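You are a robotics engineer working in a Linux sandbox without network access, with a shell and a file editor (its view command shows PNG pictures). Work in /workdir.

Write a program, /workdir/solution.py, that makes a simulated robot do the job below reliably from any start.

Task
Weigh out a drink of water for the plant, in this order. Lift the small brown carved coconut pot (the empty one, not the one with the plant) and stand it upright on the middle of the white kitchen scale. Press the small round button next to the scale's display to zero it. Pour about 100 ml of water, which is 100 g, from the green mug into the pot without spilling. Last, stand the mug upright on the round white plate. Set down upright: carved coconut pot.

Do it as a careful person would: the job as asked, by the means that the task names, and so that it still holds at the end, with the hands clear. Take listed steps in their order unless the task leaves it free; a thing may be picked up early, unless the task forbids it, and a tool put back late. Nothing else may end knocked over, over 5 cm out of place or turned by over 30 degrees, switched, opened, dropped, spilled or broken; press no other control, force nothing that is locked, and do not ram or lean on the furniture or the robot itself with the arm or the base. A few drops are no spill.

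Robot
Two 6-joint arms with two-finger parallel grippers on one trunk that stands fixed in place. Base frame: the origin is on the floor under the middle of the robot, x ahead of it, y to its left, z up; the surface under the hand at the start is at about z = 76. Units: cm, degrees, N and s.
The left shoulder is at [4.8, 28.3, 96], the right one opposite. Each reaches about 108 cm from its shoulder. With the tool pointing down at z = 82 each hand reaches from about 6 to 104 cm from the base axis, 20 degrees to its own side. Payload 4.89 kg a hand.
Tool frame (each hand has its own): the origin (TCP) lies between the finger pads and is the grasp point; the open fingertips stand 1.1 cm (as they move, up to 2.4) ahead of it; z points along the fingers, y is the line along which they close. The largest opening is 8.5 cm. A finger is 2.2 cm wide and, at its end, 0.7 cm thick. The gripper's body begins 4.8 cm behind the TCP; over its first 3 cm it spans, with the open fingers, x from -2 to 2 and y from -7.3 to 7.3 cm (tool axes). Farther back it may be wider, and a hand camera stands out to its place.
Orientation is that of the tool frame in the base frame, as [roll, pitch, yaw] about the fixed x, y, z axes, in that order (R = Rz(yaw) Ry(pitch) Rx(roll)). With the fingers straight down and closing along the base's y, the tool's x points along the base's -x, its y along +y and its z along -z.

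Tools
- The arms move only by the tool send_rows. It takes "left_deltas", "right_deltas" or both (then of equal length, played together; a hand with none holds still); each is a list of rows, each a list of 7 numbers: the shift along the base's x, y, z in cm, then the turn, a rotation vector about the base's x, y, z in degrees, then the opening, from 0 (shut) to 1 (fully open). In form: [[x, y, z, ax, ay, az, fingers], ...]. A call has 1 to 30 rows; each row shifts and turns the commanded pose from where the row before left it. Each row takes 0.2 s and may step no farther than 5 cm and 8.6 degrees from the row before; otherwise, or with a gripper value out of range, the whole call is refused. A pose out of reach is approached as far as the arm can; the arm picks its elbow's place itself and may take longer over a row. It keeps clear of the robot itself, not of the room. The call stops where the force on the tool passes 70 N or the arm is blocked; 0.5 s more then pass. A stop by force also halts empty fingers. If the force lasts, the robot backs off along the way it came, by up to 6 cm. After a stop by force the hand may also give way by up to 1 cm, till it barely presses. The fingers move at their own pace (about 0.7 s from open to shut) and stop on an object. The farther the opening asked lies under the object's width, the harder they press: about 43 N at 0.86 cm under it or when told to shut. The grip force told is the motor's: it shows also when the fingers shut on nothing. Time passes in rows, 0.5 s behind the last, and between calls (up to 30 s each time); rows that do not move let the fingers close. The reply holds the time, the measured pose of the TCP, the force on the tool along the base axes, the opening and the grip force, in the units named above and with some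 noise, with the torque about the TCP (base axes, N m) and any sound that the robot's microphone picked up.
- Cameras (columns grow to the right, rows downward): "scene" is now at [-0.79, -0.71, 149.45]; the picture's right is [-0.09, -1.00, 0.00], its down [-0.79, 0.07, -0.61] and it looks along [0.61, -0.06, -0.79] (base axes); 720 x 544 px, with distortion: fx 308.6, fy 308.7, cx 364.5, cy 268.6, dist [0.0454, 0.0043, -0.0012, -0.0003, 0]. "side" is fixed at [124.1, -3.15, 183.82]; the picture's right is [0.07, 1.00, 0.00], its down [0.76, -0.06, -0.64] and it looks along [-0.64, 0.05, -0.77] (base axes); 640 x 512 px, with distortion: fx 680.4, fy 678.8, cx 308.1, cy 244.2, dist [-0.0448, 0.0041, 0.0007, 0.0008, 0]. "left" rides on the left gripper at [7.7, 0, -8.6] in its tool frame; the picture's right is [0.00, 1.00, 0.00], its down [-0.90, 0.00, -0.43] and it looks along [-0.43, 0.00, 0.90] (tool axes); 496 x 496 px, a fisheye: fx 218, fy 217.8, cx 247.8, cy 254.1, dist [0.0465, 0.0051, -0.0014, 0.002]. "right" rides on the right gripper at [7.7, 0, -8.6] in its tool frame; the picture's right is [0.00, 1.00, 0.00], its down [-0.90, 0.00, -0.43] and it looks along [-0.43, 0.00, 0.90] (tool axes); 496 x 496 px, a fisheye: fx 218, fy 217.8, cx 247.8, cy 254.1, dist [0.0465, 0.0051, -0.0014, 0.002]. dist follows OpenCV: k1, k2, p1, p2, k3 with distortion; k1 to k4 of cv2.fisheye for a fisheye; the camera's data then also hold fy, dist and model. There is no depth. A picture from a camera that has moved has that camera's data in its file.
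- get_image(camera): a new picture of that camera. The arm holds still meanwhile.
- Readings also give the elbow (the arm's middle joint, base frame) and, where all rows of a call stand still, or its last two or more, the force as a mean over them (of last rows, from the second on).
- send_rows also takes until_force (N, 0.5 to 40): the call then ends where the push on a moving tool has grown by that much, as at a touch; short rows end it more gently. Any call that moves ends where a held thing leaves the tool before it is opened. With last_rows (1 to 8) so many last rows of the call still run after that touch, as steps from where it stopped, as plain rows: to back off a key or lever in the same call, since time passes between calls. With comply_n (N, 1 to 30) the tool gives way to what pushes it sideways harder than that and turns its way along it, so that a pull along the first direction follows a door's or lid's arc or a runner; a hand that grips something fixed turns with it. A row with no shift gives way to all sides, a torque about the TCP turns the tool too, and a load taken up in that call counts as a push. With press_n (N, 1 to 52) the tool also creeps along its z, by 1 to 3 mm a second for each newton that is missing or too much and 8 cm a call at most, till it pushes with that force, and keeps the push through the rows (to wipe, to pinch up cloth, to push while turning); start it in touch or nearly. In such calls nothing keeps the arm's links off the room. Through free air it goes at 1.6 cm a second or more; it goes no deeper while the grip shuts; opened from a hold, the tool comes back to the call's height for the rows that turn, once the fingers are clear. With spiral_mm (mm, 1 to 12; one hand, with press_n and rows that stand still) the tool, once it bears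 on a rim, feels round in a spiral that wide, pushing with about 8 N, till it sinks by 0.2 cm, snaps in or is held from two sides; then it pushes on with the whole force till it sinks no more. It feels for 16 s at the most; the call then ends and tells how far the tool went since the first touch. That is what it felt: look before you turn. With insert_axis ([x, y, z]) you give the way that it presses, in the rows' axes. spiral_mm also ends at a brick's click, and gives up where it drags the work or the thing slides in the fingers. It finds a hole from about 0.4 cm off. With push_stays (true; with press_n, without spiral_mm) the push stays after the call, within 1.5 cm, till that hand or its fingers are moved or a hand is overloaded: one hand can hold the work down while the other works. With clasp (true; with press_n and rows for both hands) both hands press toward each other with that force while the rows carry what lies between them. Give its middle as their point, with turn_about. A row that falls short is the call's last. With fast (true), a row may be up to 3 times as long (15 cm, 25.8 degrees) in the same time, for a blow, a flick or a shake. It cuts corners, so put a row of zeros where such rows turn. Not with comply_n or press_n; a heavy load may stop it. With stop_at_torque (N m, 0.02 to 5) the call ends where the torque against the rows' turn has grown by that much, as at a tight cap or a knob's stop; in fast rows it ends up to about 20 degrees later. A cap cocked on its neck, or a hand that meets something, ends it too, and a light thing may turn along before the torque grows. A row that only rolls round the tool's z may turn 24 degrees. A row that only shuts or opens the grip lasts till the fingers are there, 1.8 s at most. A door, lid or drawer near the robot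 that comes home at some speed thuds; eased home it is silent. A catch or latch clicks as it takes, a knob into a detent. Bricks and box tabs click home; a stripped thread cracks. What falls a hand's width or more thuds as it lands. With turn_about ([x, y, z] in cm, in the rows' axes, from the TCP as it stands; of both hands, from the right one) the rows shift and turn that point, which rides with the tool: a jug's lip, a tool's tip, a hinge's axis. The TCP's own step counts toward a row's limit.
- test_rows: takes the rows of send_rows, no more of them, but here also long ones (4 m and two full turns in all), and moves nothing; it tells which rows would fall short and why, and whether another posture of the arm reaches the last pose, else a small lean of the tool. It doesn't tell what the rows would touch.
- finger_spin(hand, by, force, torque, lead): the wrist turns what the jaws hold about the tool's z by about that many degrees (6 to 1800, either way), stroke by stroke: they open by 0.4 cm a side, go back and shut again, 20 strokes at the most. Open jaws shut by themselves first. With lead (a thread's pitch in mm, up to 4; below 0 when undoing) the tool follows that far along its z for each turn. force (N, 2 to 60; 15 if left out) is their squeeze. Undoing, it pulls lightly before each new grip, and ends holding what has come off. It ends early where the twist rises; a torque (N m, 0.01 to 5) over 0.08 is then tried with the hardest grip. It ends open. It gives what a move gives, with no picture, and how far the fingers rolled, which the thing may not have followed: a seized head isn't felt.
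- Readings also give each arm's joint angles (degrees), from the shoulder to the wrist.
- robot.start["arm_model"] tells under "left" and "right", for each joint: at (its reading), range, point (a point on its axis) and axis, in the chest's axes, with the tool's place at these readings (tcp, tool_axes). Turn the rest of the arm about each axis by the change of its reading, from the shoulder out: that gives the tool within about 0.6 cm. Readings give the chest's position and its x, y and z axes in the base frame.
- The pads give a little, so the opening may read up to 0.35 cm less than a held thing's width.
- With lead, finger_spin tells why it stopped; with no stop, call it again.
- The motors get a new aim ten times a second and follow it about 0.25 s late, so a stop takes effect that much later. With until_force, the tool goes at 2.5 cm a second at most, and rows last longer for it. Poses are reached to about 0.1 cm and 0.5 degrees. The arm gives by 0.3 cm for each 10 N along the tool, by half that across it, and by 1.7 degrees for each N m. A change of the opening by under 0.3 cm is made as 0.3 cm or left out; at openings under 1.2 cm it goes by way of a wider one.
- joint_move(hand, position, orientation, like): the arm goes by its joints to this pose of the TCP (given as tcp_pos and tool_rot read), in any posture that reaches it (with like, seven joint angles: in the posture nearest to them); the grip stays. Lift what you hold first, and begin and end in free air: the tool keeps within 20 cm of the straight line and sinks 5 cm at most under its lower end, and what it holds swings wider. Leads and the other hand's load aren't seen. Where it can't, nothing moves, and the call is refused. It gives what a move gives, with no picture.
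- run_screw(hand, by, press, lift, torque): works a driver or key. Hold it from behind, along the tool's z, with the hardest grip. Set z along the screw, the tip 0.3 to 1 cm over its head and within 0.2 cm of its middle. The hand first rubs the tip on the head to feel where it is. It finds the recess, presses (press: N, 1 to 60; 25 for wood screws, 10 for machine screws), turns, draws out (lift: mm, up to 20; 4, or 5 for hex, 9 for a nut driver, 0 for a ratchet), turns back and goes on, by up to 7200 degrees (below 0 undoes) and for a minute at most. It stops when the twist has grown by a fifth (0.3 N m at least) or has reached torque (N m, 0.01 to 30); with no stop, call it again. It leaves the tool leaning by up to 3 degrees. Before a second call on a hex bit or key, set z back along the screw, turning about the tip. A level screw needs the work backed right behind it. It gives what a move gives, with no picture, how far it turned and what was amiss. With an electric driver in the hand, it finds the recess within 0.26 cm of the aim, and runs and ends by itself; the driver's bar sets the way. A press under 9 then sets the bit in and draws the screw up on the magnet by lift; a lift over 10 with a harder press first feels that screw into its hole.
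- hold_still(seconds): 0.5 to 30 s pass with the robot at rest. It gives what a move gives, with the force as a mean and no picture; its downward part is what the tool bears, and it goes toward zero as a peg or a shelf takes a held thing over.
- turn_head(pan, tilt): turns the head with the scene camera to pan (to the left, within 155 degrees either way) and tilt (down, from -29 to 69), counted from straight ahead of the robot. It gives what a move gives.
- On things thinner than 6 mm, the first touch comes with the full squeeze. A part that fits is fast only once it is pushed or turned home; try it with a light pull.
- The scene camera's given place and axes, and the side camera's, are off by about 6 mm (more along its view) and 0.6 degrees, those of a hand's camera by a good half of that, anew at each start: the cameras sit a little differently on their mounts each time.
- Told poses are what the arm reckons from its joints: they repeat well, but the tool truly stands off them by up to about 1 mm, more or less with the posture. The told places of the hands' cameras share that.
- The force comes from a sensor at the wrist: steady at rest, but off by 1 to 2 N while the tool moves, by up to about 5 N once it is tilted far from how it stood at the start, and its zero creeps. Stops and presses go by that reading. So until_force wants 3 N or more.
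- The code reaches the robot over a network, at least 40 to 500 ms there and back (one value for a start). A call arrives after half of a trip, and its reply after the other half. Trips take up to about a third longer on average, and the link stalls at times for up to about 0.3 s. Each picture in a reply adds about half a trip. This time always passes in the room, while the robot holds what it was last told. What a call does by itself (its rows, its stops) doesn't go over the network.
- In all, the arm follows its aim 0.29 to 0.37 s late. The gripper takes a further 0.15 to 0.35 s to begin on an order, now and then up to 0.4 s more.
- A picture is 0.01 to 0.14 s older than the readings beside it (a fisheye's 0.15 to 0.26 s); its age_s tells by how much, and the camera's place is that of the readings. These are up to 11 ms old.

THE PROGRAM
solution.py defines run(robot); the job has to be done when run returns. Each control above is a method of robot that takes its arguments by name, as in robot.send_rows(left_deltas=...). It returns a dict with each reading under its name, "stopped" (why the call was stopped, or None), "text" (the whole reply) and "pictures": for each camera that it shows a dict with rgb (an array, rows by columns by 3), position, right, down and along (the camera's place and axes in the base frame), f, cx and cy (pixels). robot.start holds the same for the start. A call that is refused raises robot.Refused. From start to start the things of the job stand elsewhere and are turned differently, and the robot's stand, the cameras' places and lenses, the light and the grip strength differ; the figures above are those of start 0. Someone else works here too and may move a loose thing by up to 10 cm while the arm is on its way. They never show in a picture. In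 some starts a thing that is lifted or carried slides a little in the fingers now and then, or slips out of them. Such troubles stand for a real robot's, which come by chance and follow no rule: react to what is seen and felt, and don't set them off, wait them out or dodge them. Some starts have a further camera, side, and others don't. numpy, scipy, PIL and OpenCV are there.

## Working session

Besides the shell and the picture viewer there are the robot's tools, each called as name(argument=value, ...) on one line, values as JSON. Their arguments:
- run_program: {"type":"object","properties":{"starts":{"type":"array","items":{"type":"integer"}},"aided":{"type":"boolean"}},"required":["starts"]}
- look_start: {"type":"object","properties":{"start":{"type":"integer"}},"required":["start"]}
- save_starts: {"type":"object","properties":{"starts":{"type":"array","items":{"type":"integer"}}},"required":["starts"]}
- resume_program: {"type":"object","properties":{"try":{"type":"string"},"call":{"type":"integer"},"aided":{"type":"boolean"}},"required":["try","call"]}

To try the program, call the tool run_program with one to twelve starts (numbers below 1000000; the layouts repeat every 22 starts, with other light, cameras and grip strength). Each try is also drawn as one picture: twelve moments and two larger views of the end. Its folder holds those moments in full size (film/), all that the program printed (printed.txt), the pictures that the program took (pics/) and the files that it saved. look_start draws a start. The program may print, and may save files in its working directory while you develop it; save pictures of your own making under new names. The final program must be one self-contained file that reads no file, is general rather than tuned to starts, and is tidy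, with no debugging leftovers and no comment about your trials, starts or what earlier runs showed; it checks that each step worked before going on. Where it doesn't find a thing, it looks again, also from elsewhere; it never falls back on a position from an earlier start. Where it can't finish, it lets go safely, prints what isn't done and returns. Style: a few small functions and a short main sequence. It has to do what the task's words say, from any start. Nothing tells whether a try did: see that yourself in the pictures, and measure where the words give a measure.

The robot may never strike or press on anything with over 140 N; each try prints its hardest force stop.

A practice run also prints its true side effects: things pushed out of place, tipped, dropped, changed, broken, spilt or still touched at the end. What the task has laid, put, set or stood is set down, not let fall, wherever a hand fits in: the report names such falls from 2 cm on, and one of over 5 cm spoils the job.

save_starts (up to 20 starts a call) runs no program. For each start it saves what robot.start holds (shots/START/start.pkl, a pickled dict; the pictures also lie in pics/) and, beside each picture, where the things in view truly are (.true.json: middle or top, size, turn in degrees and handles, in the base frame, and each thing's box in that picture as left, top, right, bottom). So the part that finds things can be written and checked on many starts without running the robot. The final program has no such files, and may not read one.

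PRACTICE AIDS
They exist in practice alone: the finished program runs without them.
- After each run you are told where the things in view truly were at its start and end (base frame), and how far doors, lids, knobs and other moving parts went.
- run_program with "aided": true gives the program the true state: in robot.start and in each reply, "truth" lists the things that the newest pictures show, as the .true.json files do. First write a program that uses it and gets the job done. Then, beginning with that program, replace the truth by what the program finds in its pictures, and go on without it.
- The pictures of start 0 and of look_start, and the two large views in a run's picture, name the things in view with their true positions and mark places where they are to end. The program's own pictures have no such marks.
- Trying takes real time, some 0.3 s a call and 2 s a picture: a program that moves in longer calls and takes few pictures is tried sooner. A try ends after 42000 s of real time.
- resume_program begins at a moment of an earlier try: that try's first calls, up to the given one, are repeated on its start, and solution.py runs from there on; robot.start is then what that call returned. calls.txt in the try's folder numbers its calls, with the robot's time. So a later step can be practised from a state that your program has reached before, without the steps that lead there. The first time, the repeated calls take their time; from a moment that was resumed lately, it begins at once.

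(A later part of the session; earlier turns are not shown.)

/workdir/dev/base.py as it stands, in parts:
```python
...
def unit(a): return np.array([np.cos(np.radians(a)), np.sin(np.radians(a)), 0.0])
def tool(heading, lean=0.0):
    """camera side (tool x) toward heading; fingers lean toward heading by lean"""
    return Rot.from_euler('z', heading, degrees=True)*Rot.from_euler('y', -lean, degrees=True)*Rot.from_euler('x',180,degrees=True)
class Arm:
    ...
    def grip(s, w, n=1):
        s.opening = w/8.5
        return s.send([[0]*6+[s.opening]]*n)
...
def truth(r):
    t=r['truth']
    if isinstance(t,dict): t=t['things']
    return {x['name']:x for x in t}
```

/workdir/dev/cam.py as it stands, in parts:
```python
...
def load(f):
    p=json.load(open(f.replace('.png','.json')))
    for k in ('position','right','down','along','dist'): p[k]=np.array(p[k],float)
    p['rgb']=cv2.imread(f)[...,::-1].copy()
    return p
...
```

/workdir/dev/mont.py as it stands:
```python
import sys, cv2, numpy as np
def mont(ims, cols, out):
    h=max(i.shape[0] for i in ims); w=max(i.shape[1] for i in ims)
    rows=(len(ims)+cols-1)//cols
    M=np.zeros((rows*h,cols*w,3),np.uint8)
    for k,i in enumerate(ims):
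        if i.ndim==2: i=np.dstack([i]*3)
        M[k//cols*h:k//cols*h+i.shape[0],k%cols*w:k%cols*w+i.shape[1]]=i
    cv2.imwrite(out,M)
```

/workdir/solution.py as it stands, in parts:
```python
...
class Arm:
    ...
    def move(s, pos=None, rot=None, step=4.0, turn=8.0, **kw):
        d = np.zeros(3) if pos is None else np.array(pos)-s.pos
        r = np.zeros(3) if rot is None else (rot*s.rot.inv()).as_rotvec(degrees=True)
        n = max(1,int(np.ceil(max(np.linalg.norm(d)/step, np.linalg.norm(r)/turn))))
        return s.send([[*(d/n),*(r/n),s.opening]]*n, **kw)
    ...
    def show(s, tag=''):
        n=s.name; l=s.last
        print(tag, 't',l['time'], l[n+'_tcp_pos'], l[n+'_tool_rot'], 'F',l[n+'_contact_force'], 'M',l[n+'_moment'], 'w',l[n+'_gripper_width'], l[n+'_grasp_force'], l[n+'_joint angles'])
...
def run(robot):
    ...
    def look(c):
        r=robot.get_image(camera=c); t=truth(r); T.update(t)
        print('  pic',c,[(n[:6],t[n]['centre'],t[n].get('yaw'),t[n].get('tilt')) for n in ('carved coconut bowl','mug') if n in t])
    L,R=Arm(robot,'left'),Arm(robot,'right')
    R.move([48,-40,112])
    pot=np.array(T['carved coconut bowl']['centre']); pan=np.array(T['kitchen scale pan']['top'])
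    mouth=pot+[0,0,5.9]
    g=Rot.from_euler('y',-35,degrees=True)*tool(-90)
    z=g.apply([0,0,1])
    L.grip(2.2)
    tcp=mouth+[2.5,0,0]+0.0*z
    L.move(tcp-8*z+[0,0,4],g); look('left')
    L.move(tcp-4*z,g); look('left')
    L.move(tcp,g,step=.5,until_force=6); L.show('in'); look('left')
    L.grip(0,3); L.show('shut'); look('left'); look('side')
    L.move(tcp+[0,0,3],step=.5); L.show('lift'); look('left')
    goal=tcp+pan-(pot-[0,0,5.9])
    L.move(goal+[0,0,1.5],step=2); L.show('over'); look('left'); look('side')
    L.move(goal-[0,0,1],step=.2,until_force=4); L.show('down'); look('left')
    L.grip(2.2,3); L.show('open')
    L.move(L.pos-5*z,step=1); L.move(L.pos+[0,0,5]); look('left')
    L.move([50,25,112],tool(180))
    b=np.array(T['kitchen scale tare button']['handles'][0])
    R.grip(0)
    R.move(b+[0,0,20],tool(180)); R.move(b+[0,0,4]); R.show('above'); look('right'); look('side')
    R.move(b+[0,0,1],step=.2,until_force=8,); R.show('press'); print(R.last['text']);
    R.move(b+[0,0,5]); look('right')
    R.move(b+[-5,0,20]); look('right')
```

```bash
cd /workdir; head -12 runs/004_start0/printed.txt | cut -c1-200; cat > dev/pm.py <<'E'
import sys,glob; sys.path.insert(0,'/workdir/dev')
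from mont import *
run=glob.glob(f'/workdir/runs/{sys.argv[1]}*')[0]
fs=[f for f in sorted(glob.glob(run+'/pics/*.png')) if '/000_' not in f]
sel=eval(sys.argv[2]); sc=float(sys.argv[3]) if len(sys.argv)>3 else 0.75
cols=int(sys.argv[4]) if len(sys.argv)>4 else 4
ims=[]
for i in sel:
    if i>=len(fs): break
    im=cv2.imread(fs[i]); h,w=im.shape[:2]; im=im[max(0,h-496)//(1 if 'side' in fs[i] else 2):,(w-496)//2:][:496,:496]
    im=cv2.resize(im,None,fx=sc,fy=sc,interpolation=cv2.INTER_AREA)
    cv2.putText(im,f'{i}:'+fs[i].split('/')[-1][:-4],(2,14),0,.5,(0,255,255),1); ims.append(im)
print(len(fs)); mont(ims,cols,'/workdir/dev/m1.png')
E
python3 dev/pm.py 004 "range(0,4)"
```

```text
  pic left [('carved', [63.8, 15.2, 82.3], 180.0, 0), ('mug', [47.9, 7.9, 80.3], 69.0, 0)]
  pic left [('carved', [69.0, 15.7, 82.3], 179.0, 0), ('mug', [47.9, 7.9, 80.3], 69.0, 0)]
STOPPED stopped in row 6 (left hand): the force on the tool changed by as much as was asked; the commanded pose now lies on the row's line, as far along as the tool got
in t 10.4 [65.18, 15.22, 89.78] [-145.0, -0.1, -90.0] F [1.3, 0.7, 0.0] M [-0.09, 0.11, -0.13] w 2.21 0.0 [15.8, 25.0, 0.0, 116.2, 175.2, 98.9, 103.0]
  pic left [('carved', [70.0, 15.6, 82.3], 178.0, 0), ('mug', [47.9, 7.9, 80.3], 69.0, 0)]
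shut t 12.6 [65.17, 15.22, 89.81] [-144.9, -0.1, -90.0] F [0.6, 0.8, -0.1] M [-0.1, 0.04, -0.13] w 0.0 33.8 [15.8, 24.9, 0.0, 116.2, 175.2, 98.9, 103.0]
  pic left [('carved', [70.0, 15.6, 82.3], 178.0, 0), ('mug', [47.9, 7.9, 80.3], 69.0, 0)]
  pic side [('carved', [70.0, 15.6, 82.3], 178.0, 0), ('mug', [47.9, 7.9, 80.3], 69.0, 0)]
lift t 14.6 [66.34, 15.2, 91.21] [-144.9, -0.1, -90.0] F [1.0, 1.2, -0.1] M [-0.18, 0.09, -0.18] w 0.0 33.3 [15.5, 24.4, 0.0, 114.0, 172.4, 98.7, 102.8]
  pic left [('carved', [70.0, 15.6, 82.3], 178.0, 0), ('mug', [47.9, 7.9, 80.3], 69.0, 0)]
over t 18.2 [69.23, -10.03, 91.11] [-145.1, 0.1, -89.9] F [0.6, 1.4, 0.5] M [-0.19, 0.09, -0.2] w 0.0 33.5 [35.8, 42.7, 0.0, 80.0, 152.1, 109.7, 120.6]
  pic left [('carved', [70.0, 15.6, 82.3], 178.0, 0), ('mug', [47.9, 7.9, 80.3], 69.0, 0)]
14
```

View /workdir/dev/m1.png

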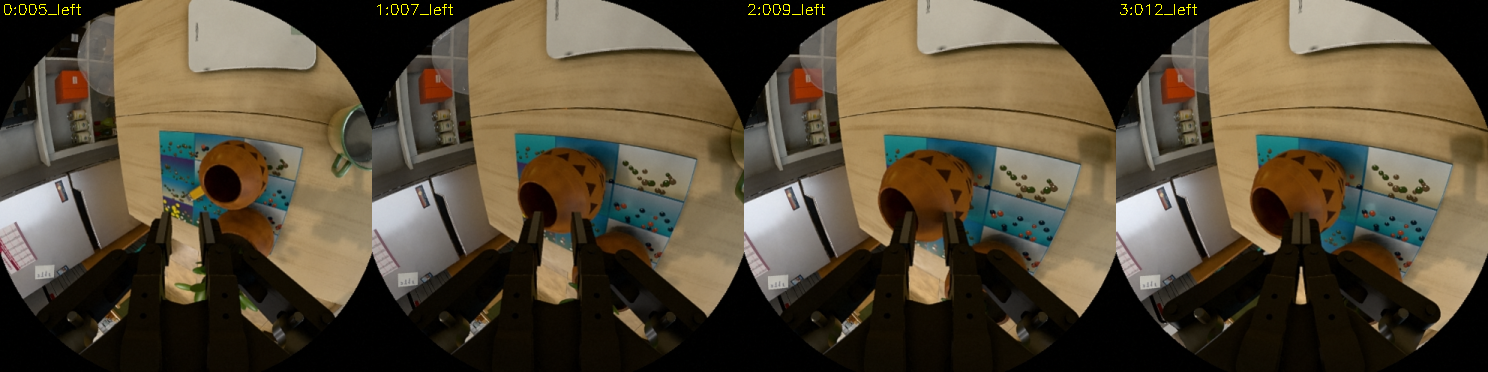

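```bash
cd /workdir; python3 - <<'E'
s=open('solution.py').read()
old=s[s.index("    tcp=mouth+[2.5"):s.index("    L.move(tcp,g,step=.5")]
new='''    tcp=mouth+[2.5,0,0]
    L.move(tcp-8*z+[0,0,4],g); look('left')
    for d in (6,4,2,0):
        L.move(tcp-4.5*z+[0,0,d],g); L.show('near'); look('left')
        pot=np.array(T['carved coconut bowl']['centre']); mouth=pot+[0,0,5.9]; tcp=mouth+[2.5,0,0]
    L.move(tcp-4.5*z,g); look('left')
'''
open('solution.py','w').write(s.replace(old,new).replace("print(R.last['text']);",""))
E
```

```text
(no output)
```

run_program(starts=[0], aided=true)

```text
start 0: the program ran to its end; ended at 48 s after 41 calls; force stops 0; side effects: none; picture: runs/005_start0/film.png
truly, at the start (base frame, cm): carved coconut bowl middle [63.8, 15.2, 82.3], turned 180.0 degrees; kitchen scale pan top [66.8, -10.0, 77.8], turned -90.0 degrees; kitchen scale tare button middle [56.4, -15.5, 77.9], slid to -0.0 (shut 0.0, open 0.2); mug middle [47.9, 7.9, 80.3], turned 69.0 degrees; dessert plate middle [36.0, -12.2, 77.0], turned 26.0 degrees; jade plant middle [61.0, 27.5, 85.4], turned 180.0 degrees; kitchen scale middle [65.0, -10.0, 76.9], turned -90.0 degrees
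truly, at the end (base frame, cm): carved coconut bowl middle [66.7, -10.0, 83.7], turned 180.0 degrees; kitchen scale tare button middle [56.4, -15.5, 77.9], slid to -0.0 (shut 0.0, open 0.2); mug middle [47.9, 7.9, 80.3], turned 69.0 degrees; dessert plate middle [36.0, -12.2, 77.0], turned 26.0 degrees; kitchen scale middle [65.0, -10.0, 76.9], turned -90.0 degrees; jade plant middle [61.0, 27.5, 85.4], turned 180.0 degrees; glass table mat middle [70.0, 22.3, 76.2], turned 180.0 degrees; lighter middle [73.6, 23.5, 76.9], turned -138.0 degrees
truly, parts that move: kitchen scale tare button slides from 0 (shut) to 2 (open) mm: -0 at the start, -0 to 1.1 on the way, -0 at the end
, [63.8, 15.2, 82.3], -180.0, 0), ('mug', [47.9, 7.9, 80.3], 69.0, 0)]
shut t 17.9 [65.89, 15.29, 88.66] [-145.0, 0.0, -89.6] F [0.2, 1.7, -0.2] M [-0.22, -0.06, -0.2] w 0.76 42.3 [15.7, 26.9, 0.0, 115.3, 176.2, 99.1, 103.3]
  pic left [('carved', [63.4, 15.3, 82.5], 179.0, 5), ('mug', [47.9, 7.9, 80.3], 69.0, 0)]
  pic side [('carved', [63.4, 15.3, 82.6], 179.0, 5), ('mug', [47.9, 7.9, 80.3], 69.0, 0)]
lift t 20.4 [66.31, 15.24, 91.23] [-145.0, -0.1, -89.6] F [0.5, 0.8, -1.3] M [-0.11, 0.0, -0.15] w 0.76 42.8 [15.6, 24.4, 0.0, 113.9, 172.2, 99.1, 103.2]
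  pic left [('carved', [63.9, 15.3, 85.1], 179.0, 5), ('mug', [47.9, 7.9, 80.3], 69.0, 0)]
over t 23.9 [69.28, -9.99, 91.06] [-144.9, 0.0, -89.5] F [0.0, 1.3, -1.1] M [-0.15, -0.03, -0.19] w 0.76 42.3 [35.8, 42.8, 0.0, 80.0, 152.3, 109.8, 121.0]
  pic left [('carved', [66.8, -10.0, 84.9], 179.0, 5), ('mug', [47.9, 7.9, 80.3], 69.0, 0)]
  pic side [('carved', [66.8, -10.0, 84.9], 179.0, 5), ('mug', [47.9, 7.9, 80.3], 69.0, 0)]
STOPPED stopped in row 8 (left hand): the force on the tool changed by as much as was asked; the commanded pose now lies on the row's line, as far along as the tool got
down t 26.7 [69.27, -9.96, 90.04] [-145.0, 0.0, -89.6] F [0.3, 1.1, 0.7] M [-0.15, 0.01, -0.14] w 0.76 43.1 [35.8, 43.6, 0.0, 80.4, 153.4, 109.8, 120.9]
  pic left [('carved', [66.9, -9.9, 83.9], 179.0, 5), ('mug', [47.9, 7.9, 80.3], 69.0, 0)]
open t 28.7 [69.27, -9.96, 90.02] [-145.0, 0.0, -89.6] F [0.6, 1.0, -0.1] M [-0.11, 0.1, -0.13] w 2.16 0.2 [35.8, 43.6, 0.0, 80.4, 153.4, 109.8, 120.9]
  pic left [('carved', [66.7, -10.0, 83.7], 180.0, 0), ('mug', [47.9, 7.9, 80.3], 69.0, 0)]
above t 41.3 [56.43, -15.48, 82.09] [-180.0, 0.0, 179.9] F [-0.1, 0.2, 0.3] M [-0.03, -0.06, -0.01] w 0.0 34.4 [14.1, 25.2, 0.0, 110.6, 135.8, 90.0, 14.2]
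  pic right [('carved', [66.7, -10.0, 83.7], 180.0, 0), ('mug', [47.9, 7.9, 80.3], 69.0, 0)]
  pic side [('carved', [66.7, -10.0, 83.7], 180.0, 0), ('mug', [47.9, 7.9, 80.3], 69.0, 0)]
STOPPED stopped in row 13 (right hand): the force on the tool changed by as much as was asked; the commanded pose now lies on the row's line, as far along as the tool got
press t 45.0 [56.43, -15.49, 80.32] [-180.0, 0.0, 179.9] F [-0.4, -0.3, 3.3] M [0.02, -0.05, -0.01] w 0.0 33.0 [14.1, 27.1, 0.0, 111.3, 138.4, 90.0, 14.2]
  pic right [('carved', [66.7, -10.0, 83.7], 180.0, 0), ('mug', [47.9, 7.9, 80.3], 69.0, 0)]
  pic right [('carved', [66.7, -10.0, 83.7], 180.0, 0), ('mug', [47.9, 7.9, 80.3], 69.0, 0)]
```

```bash
cd /workdir; head -13 runs/005_start0/printed.txt | cut -c1-140; python3 dev/pm.py 005 "[5,6,7,8,10,14,15,17]"
```

```text
  pic left [('carved', [63.8, 15.2, 82.3], 180.0, 0), ('mug', [47.9, 7.9, 80.3], 69.0, 0)]
near t 8.1 [63.75, 15.26, 97.86] [-145.0, -0.1, -90.0] F [0.2, 0.7, -0.3] M [-0.11, -0.04, -0.12] w 2.21 0.1 [16.2, 15.0, 0.0, 114.5, 163.4,
  pic left [('carved', [63.8, 15.2, 82.3], 180.0, 0), ('mug', [47.9, 7.9, 80.3], 69.0, 0)]
near t 9.3 [63.73, 15.16, 95.94] [-144.9, -0.1, -90.0] F [0.7, 0.7, 1.0] M [-0.12, 0.12, -0.11] w 2.21 0.1 [16.4, 17.0, 0.0, 115.6, 166.6, 9
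  pic left [('carved', [63.8, 15.2, 82.3], 180.0, 0), ('mug', [47.9, 7.9, 80.3], 69.0, 0)]
near t 10.5 [63.69, 15.27, 93.8] [-144.9, 0.4, -90.0] F [1.1, 0.7, 0.3] M [-0.09, 0.12, -0.11] w 2.21 0.0 [16.4, 19.2, 0.0, 116.6, 169.8, 99
  pic left [('carved', [63.8, 15.2, 82.3], 180.0, 0), ('mug', [47.9, 7.9, 80.3], 69.0, 0)]
near t 11.7 [63.77, 15.14, 91.92] [-145.4, 0.0, -90.1] F [0.4, 1.3, 0.5] M [-0.18, 0.06, -0.17] w 2.21 0.1 [16.3, 21.2, 0.0, 117.1, 171.8, 9
  pic left [('carved', [63.8, 15.2, 82.3], 180.0, 0), ('mug', [47.9, 7.9, 80.3], 69.0, 0)]
  pic left [('carved', [63.8, 15.2, 82.3], 180.0, 0), ('mug', [47.9, 7.9, 80.3], 69.0, 0)]
STOPPED stopped in row 9 (left hand): the force on the tool changed by as much as was asked; the commanded pose now lies on the row's line, 
in t 15.7 [65.9, 15.29, 88.7] [-145.1, 0.0, -89.6] F [1.1, 1.4, 1.6] M [-0.14, 0.15, -0.17] w 2.21 0.1 [15.6, 26.9, 0.0, 115.3, 175.9, 99.1,
  pic left [('carved', [63.8, 15.2, 82.3], -180.0, 0), ('mug', [47.9, 7.9, 80.3], 69.0, 0)]
18
```

View /workdir/dev/m1.png

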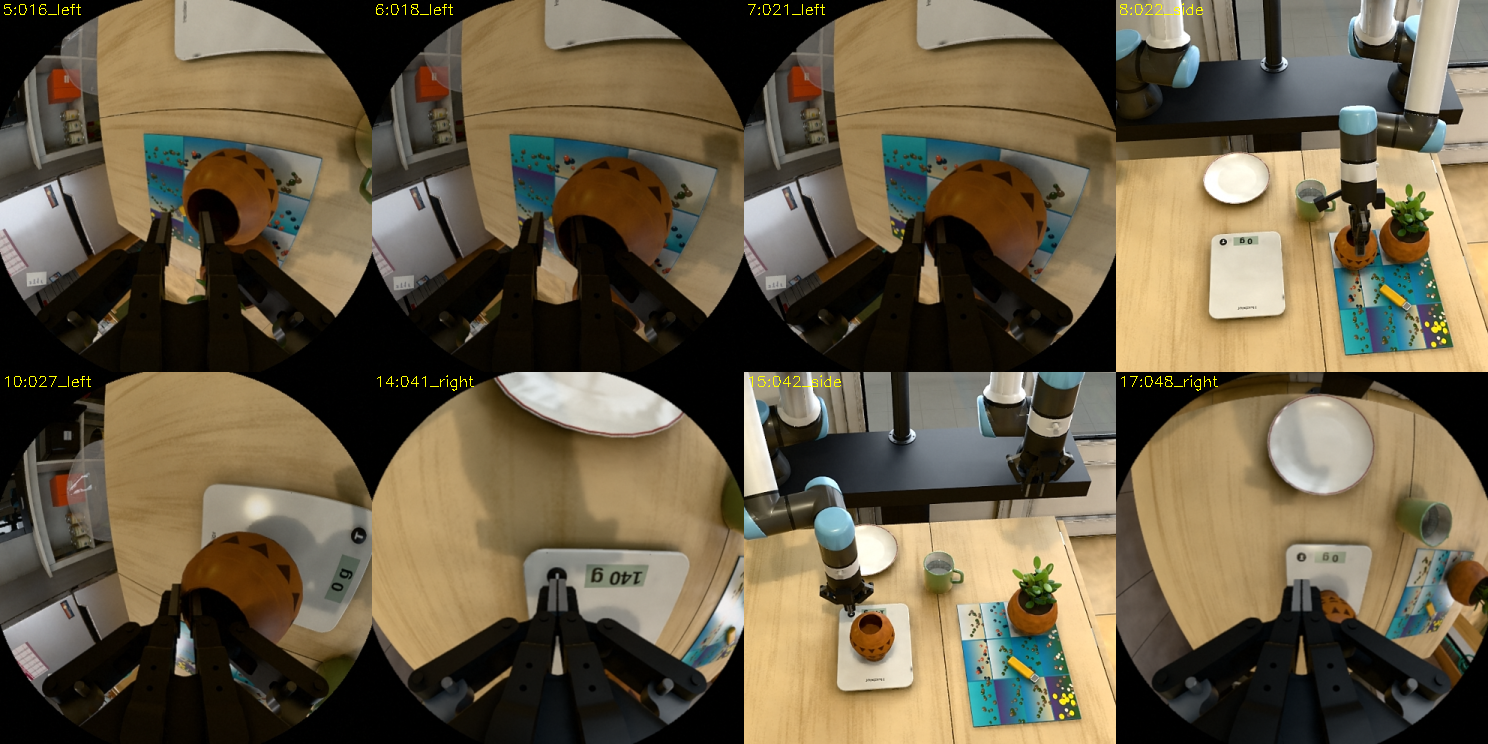

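```bash
cd /workdir; cp solution.py dev/exp_pot.py; cat dev/base.py > solution.py; cat >> solution.py <<'E'
def run(robot):
    T=truth(robot.start)
    def look(c,pr=True):
        r=robot.get_image(camera=c); t=truth(r); T.update(t)
        if pr: print('  pic',c,[(n[:6],t[n]['centre'],t[n].get('yaw'),t[n].get('tilt')) for n in ('mug',) if n in t])
    L,R=Arm(robot,'left'),Arm(robot,'right')
    look('right'); print(T['mug'],T['kitchen scale'])
    yaw=T['mug']['yaw']; mug=np.array(T['mug']['centre'])-1.5*unit(yaw); mug[2]=84.5
    h=yaw+180-30
    R.grip(8.5)
    g=tool(h,25); z=g.apply([0,0,1]); tcp=mug-[0,0,2.7]
    R.move(tcp-12*z,g); look('right')
    R.move(tcp-7*z,g); look('right')
    R.move(tcp,g,step=.5,until_force=6); R.show('in'); look('right')
    R.grip(0,3); R.show('shut'); look('right')
    R.move(tcp+[0,0,3],step=.5); R.show('lift'); look('right')
    H=120
    mouth=np.array(T['carved coconut bowl']['centre'])+[0,0,5.9]
    lipT=g.inv().apply(mug+3.6*unit(h)-tcp)
    def pose(th):
        r=tool(H,25-th); t=np.radians(max(th,30))
        lip=mouth-0.8*unit(H)+[0,0,1.9/np.tan(t)+0.8/np.sin(t)]
        return lip-r.apply(lipT), r
    R.move([50,-10,88],tool(170,25),step=1.5,turn=5)
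    R.move([55,-25,92],tool(H,25),step=1.5,turn=5)
    p,r=pose(0)
    R.move(p-6*unit(H),r,step=1.5,turn=5); R.show('beside'); look('right')
    L.grip(8.5)
    L.move([47,0,100],tool(-90,20)); L.move([46.5,-4,83.6],tool(-30,50)); L.show('watch')
    R.move(*pose(30),step=1,turn=3); R.show('30'); look('right'); look('left'); look('side')
    for th in range(36,72,2):
        R.move(*pose(th),step=1,turn=1); R.show(th); look('right'); look('left',False)
    look('side')
    robot.hold_still(seconds=2); look('right'); look('left',False)
    R.move(*pose(50),step=1,turn=4);R.move(*pose(30),step=1,turn=4)
    R.move(p-6*unit(H),r,step=1.5,turn=4); look('right'); look('left',False); look('side')
E
```

```text
(no output)
```

resume_program(try="005_start0", call=41, aided=true)

```text
start 0: the program ran to its end; ended at 128 s after 87 calls; force stops 0; side effects: spilled 45 ml or g; mug is still touched; something was spilt; picture: runs/006_start0/film.png
truly, at the start (base frame, cm): carved coconut bowl middle [63.8, 15.2, 82.3], turned 180.0 degrees; kitchen scale pan top [66.8, -10.0, 77.8], turned -90.0 degrees; kitchen scale tare button middle [56.4, -15.5, 77.9], slid to -0.0 (shut 0.0, open 0.2); mug middle [47.9, 7.9, 80.3], turned 69.0 degrees; dessert plate middle [36.0, -12.2, 77.0], turned 26.0 degrees; jade plant middle [61.0, 27.5, 85.4], turned 180.0 degrees; kitchen scale middle [65.0, -10.0, 76.9], turned -90.0 degrees
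truly, at the end (base frame, cm): carved coconut bowl middle [66.7, -10.0, 83.7], turned 180.0 degrees; kitchen scale pan top [66.8, -10.0, 77.8], turned -90.0 degrees; kitchen scale tare button middle [56.4, -15.5, 77.9], slid to -0.0 (shut 0.0, open 0.2); mug middle [73.2, -19.8, 90.2], turned -30.0 degrees; dessert plate middle [36.0, -12.2, 77.0], turned 26.0 degrees; kitchen scale middle [65.0, -10.0, 76.9], turned -90.0 degrees; jade plant middle [61.0, 27.5, 85.4], turned 180.0 degrees; glass table mat middle [70.0, 22.3, 76.2], turned 180.0 degrees; lighter middle [73.6, 23.5, 76.9], turned -138.0 degrees
truly, parts that move: kitchen scale tare button slides from 0 (shut) to 2 (open) mm: -0 at the start, -0 to 1.1 on the way, -0 at the end
0.9, -15.9, 93.3], -19.0, 48)]
50 t 97.8 [69.32, -14.53, 93.26] [179.9, 25.0, 119.8] F [0.5, -1.4, -4.6] M [0.21, 0.06, 0.03] w 7.36 42.1 [20.7, 31.7, 0.0, 85.2, 121.3, 114.7, 79.9]
  pic right [('mug', [70.9, -15.9, 93.4], -18.0, 50)]
52 t 99.6 [69.27, -14.45, 93.22] [-179.8, 27.0, 120.0] F [0.5, -1.7, -4.4] M [0.24, 0.05, 0.03] w 7.36 42.2 [21.4, 32.1, 0.0, 85.1, 121.3, 116.7, 80.5]
  pic right [('mug', [70.9, -15.8, 93.4], -17.0, 52)]
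54 t 101.3 [69.27, -14.49, 93.28] [179.9, 29.0, 120.0] F [0.1, -1.6, -4.8] M [0.18, -0.03, 0.06] w 7.36 41.8 [22.0, 32.2, 0.0, 85.6, 122.3, 118.7, 80.9]
  pic right [('mug', [70.9, -15.8, 93.5], -15.0, 54)]
56 t 103.2 [69.25, -14.37, 93.37] [179.9, 31.0, 119.9] F [0.2, -1.8, -4.5] M [0.21, 0.0, 0.07] w 7.36 42.5 [22.8, 32.6, 0.0, 85.6, 122.5, 120.7, 81.6]
  pic right [('mug', [70.9, -15.7, 93.6], -14.0, 56)]
58 t 105.0 [69.2, -14.29, 93.36] [-179.8, 33.0, 120.1] F [0.2, -1.8, -4.0] M [0.23, 0.01, 0.04] w 7.36 42.5 [23.4, 33.0, 0.0, 85.5, 122.6, 122.7, 82.2]
  pic right [('mug', [70.8, -15.6, 93.7], -12.0, 58)]
60 t 106.8 [69.12, -14.29, 93.33] [-179.9, 35.1, 120.0] F [0.2, -2.1, -4.2] M [0.26, 0.0, 0.08] w 7.36 42.4 [24.1, 33.3, 0.0, 85.9, 123.3, 124.9, 82.8]
  pic right [('mug', [70.7, -15.6, 93.7], -10.0, 60)]
62 t 108.4 [69.14, -14.21, 93.52] [179.7, 36.8, 119.8] F [0.0, -1.8, -4.3] M [0.18, -0.03, 0.08] w 7.36 42.1 [24.6, 33.5, 0.0, 86.0, 123.8, 126.6, 83.3]
  pic right [('mug', [70.7, -15.5, 93.9], -9.0, 62)]
64 t 110.2 [69.07, -14.16, 93.46] [-179.7, 39.2, 120.2] F [0.2, -2.1, -4.0] M [0.23, -0.01, 0.1] w 7.36 42.3 [25.4, 34.1, 0.0, 86.0, 123.7, 129.1, 84.0]
  pic right [('mug', [70.7, -15.4, 94.0], -6.0, 64)]
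66 t 111.8 [69.09, -14.08, 93.46] [179.9, 40.7, 119.9] F [0.4, -2.1, -4.1] M [0.2, 0.01, 0.08] w 7.36 41.8 [25.8, 34.4, 0.0, 86.1, 124.2, 130.5, 84.5]
  pic right [('mug', [70.7, -15.4, 94.1], -5.0, 66)]
68 t 113.6 [69.07, -14.03, 93.54] [179.9, 43.1, 120.3] F [0.2, -2.4, -4.0] M [0.22, -0.05, 0.12] w 7.36 42.1 [26.5, 34.8, 0.0, 86.4, 125.0, 132.9, 84.6]
  pic right [('mug', [70.6, -15.3, 94.2], -2.0, 68)]
70 t 115.2 [68.99, -13.96, 93.68] [-179.8, 45.2, 120.1] F [0.4, -2.2, -3.8] M [0.21, 0.0, 0.09] w 7.36 42.5 [27.1, 35.3, 0.0, 86.1, 124.1, 135.2, 86.0]
  pic right [('mug', [70.5, -15.2, 94.4], 0.0, 70)]
  pic side [('mug', [70.5, -15.2, 94.4], 0.0, 70)]
  pic right [('mug', [70.5, -15.2, 94.4], 0.0, 70)]
  pic right [('mug', [73.2, -19.8, 90.2], -30.0, 0)]
  pic side [('mug', [73.2, -19.7, 90.2], -30.0, 0)]
```

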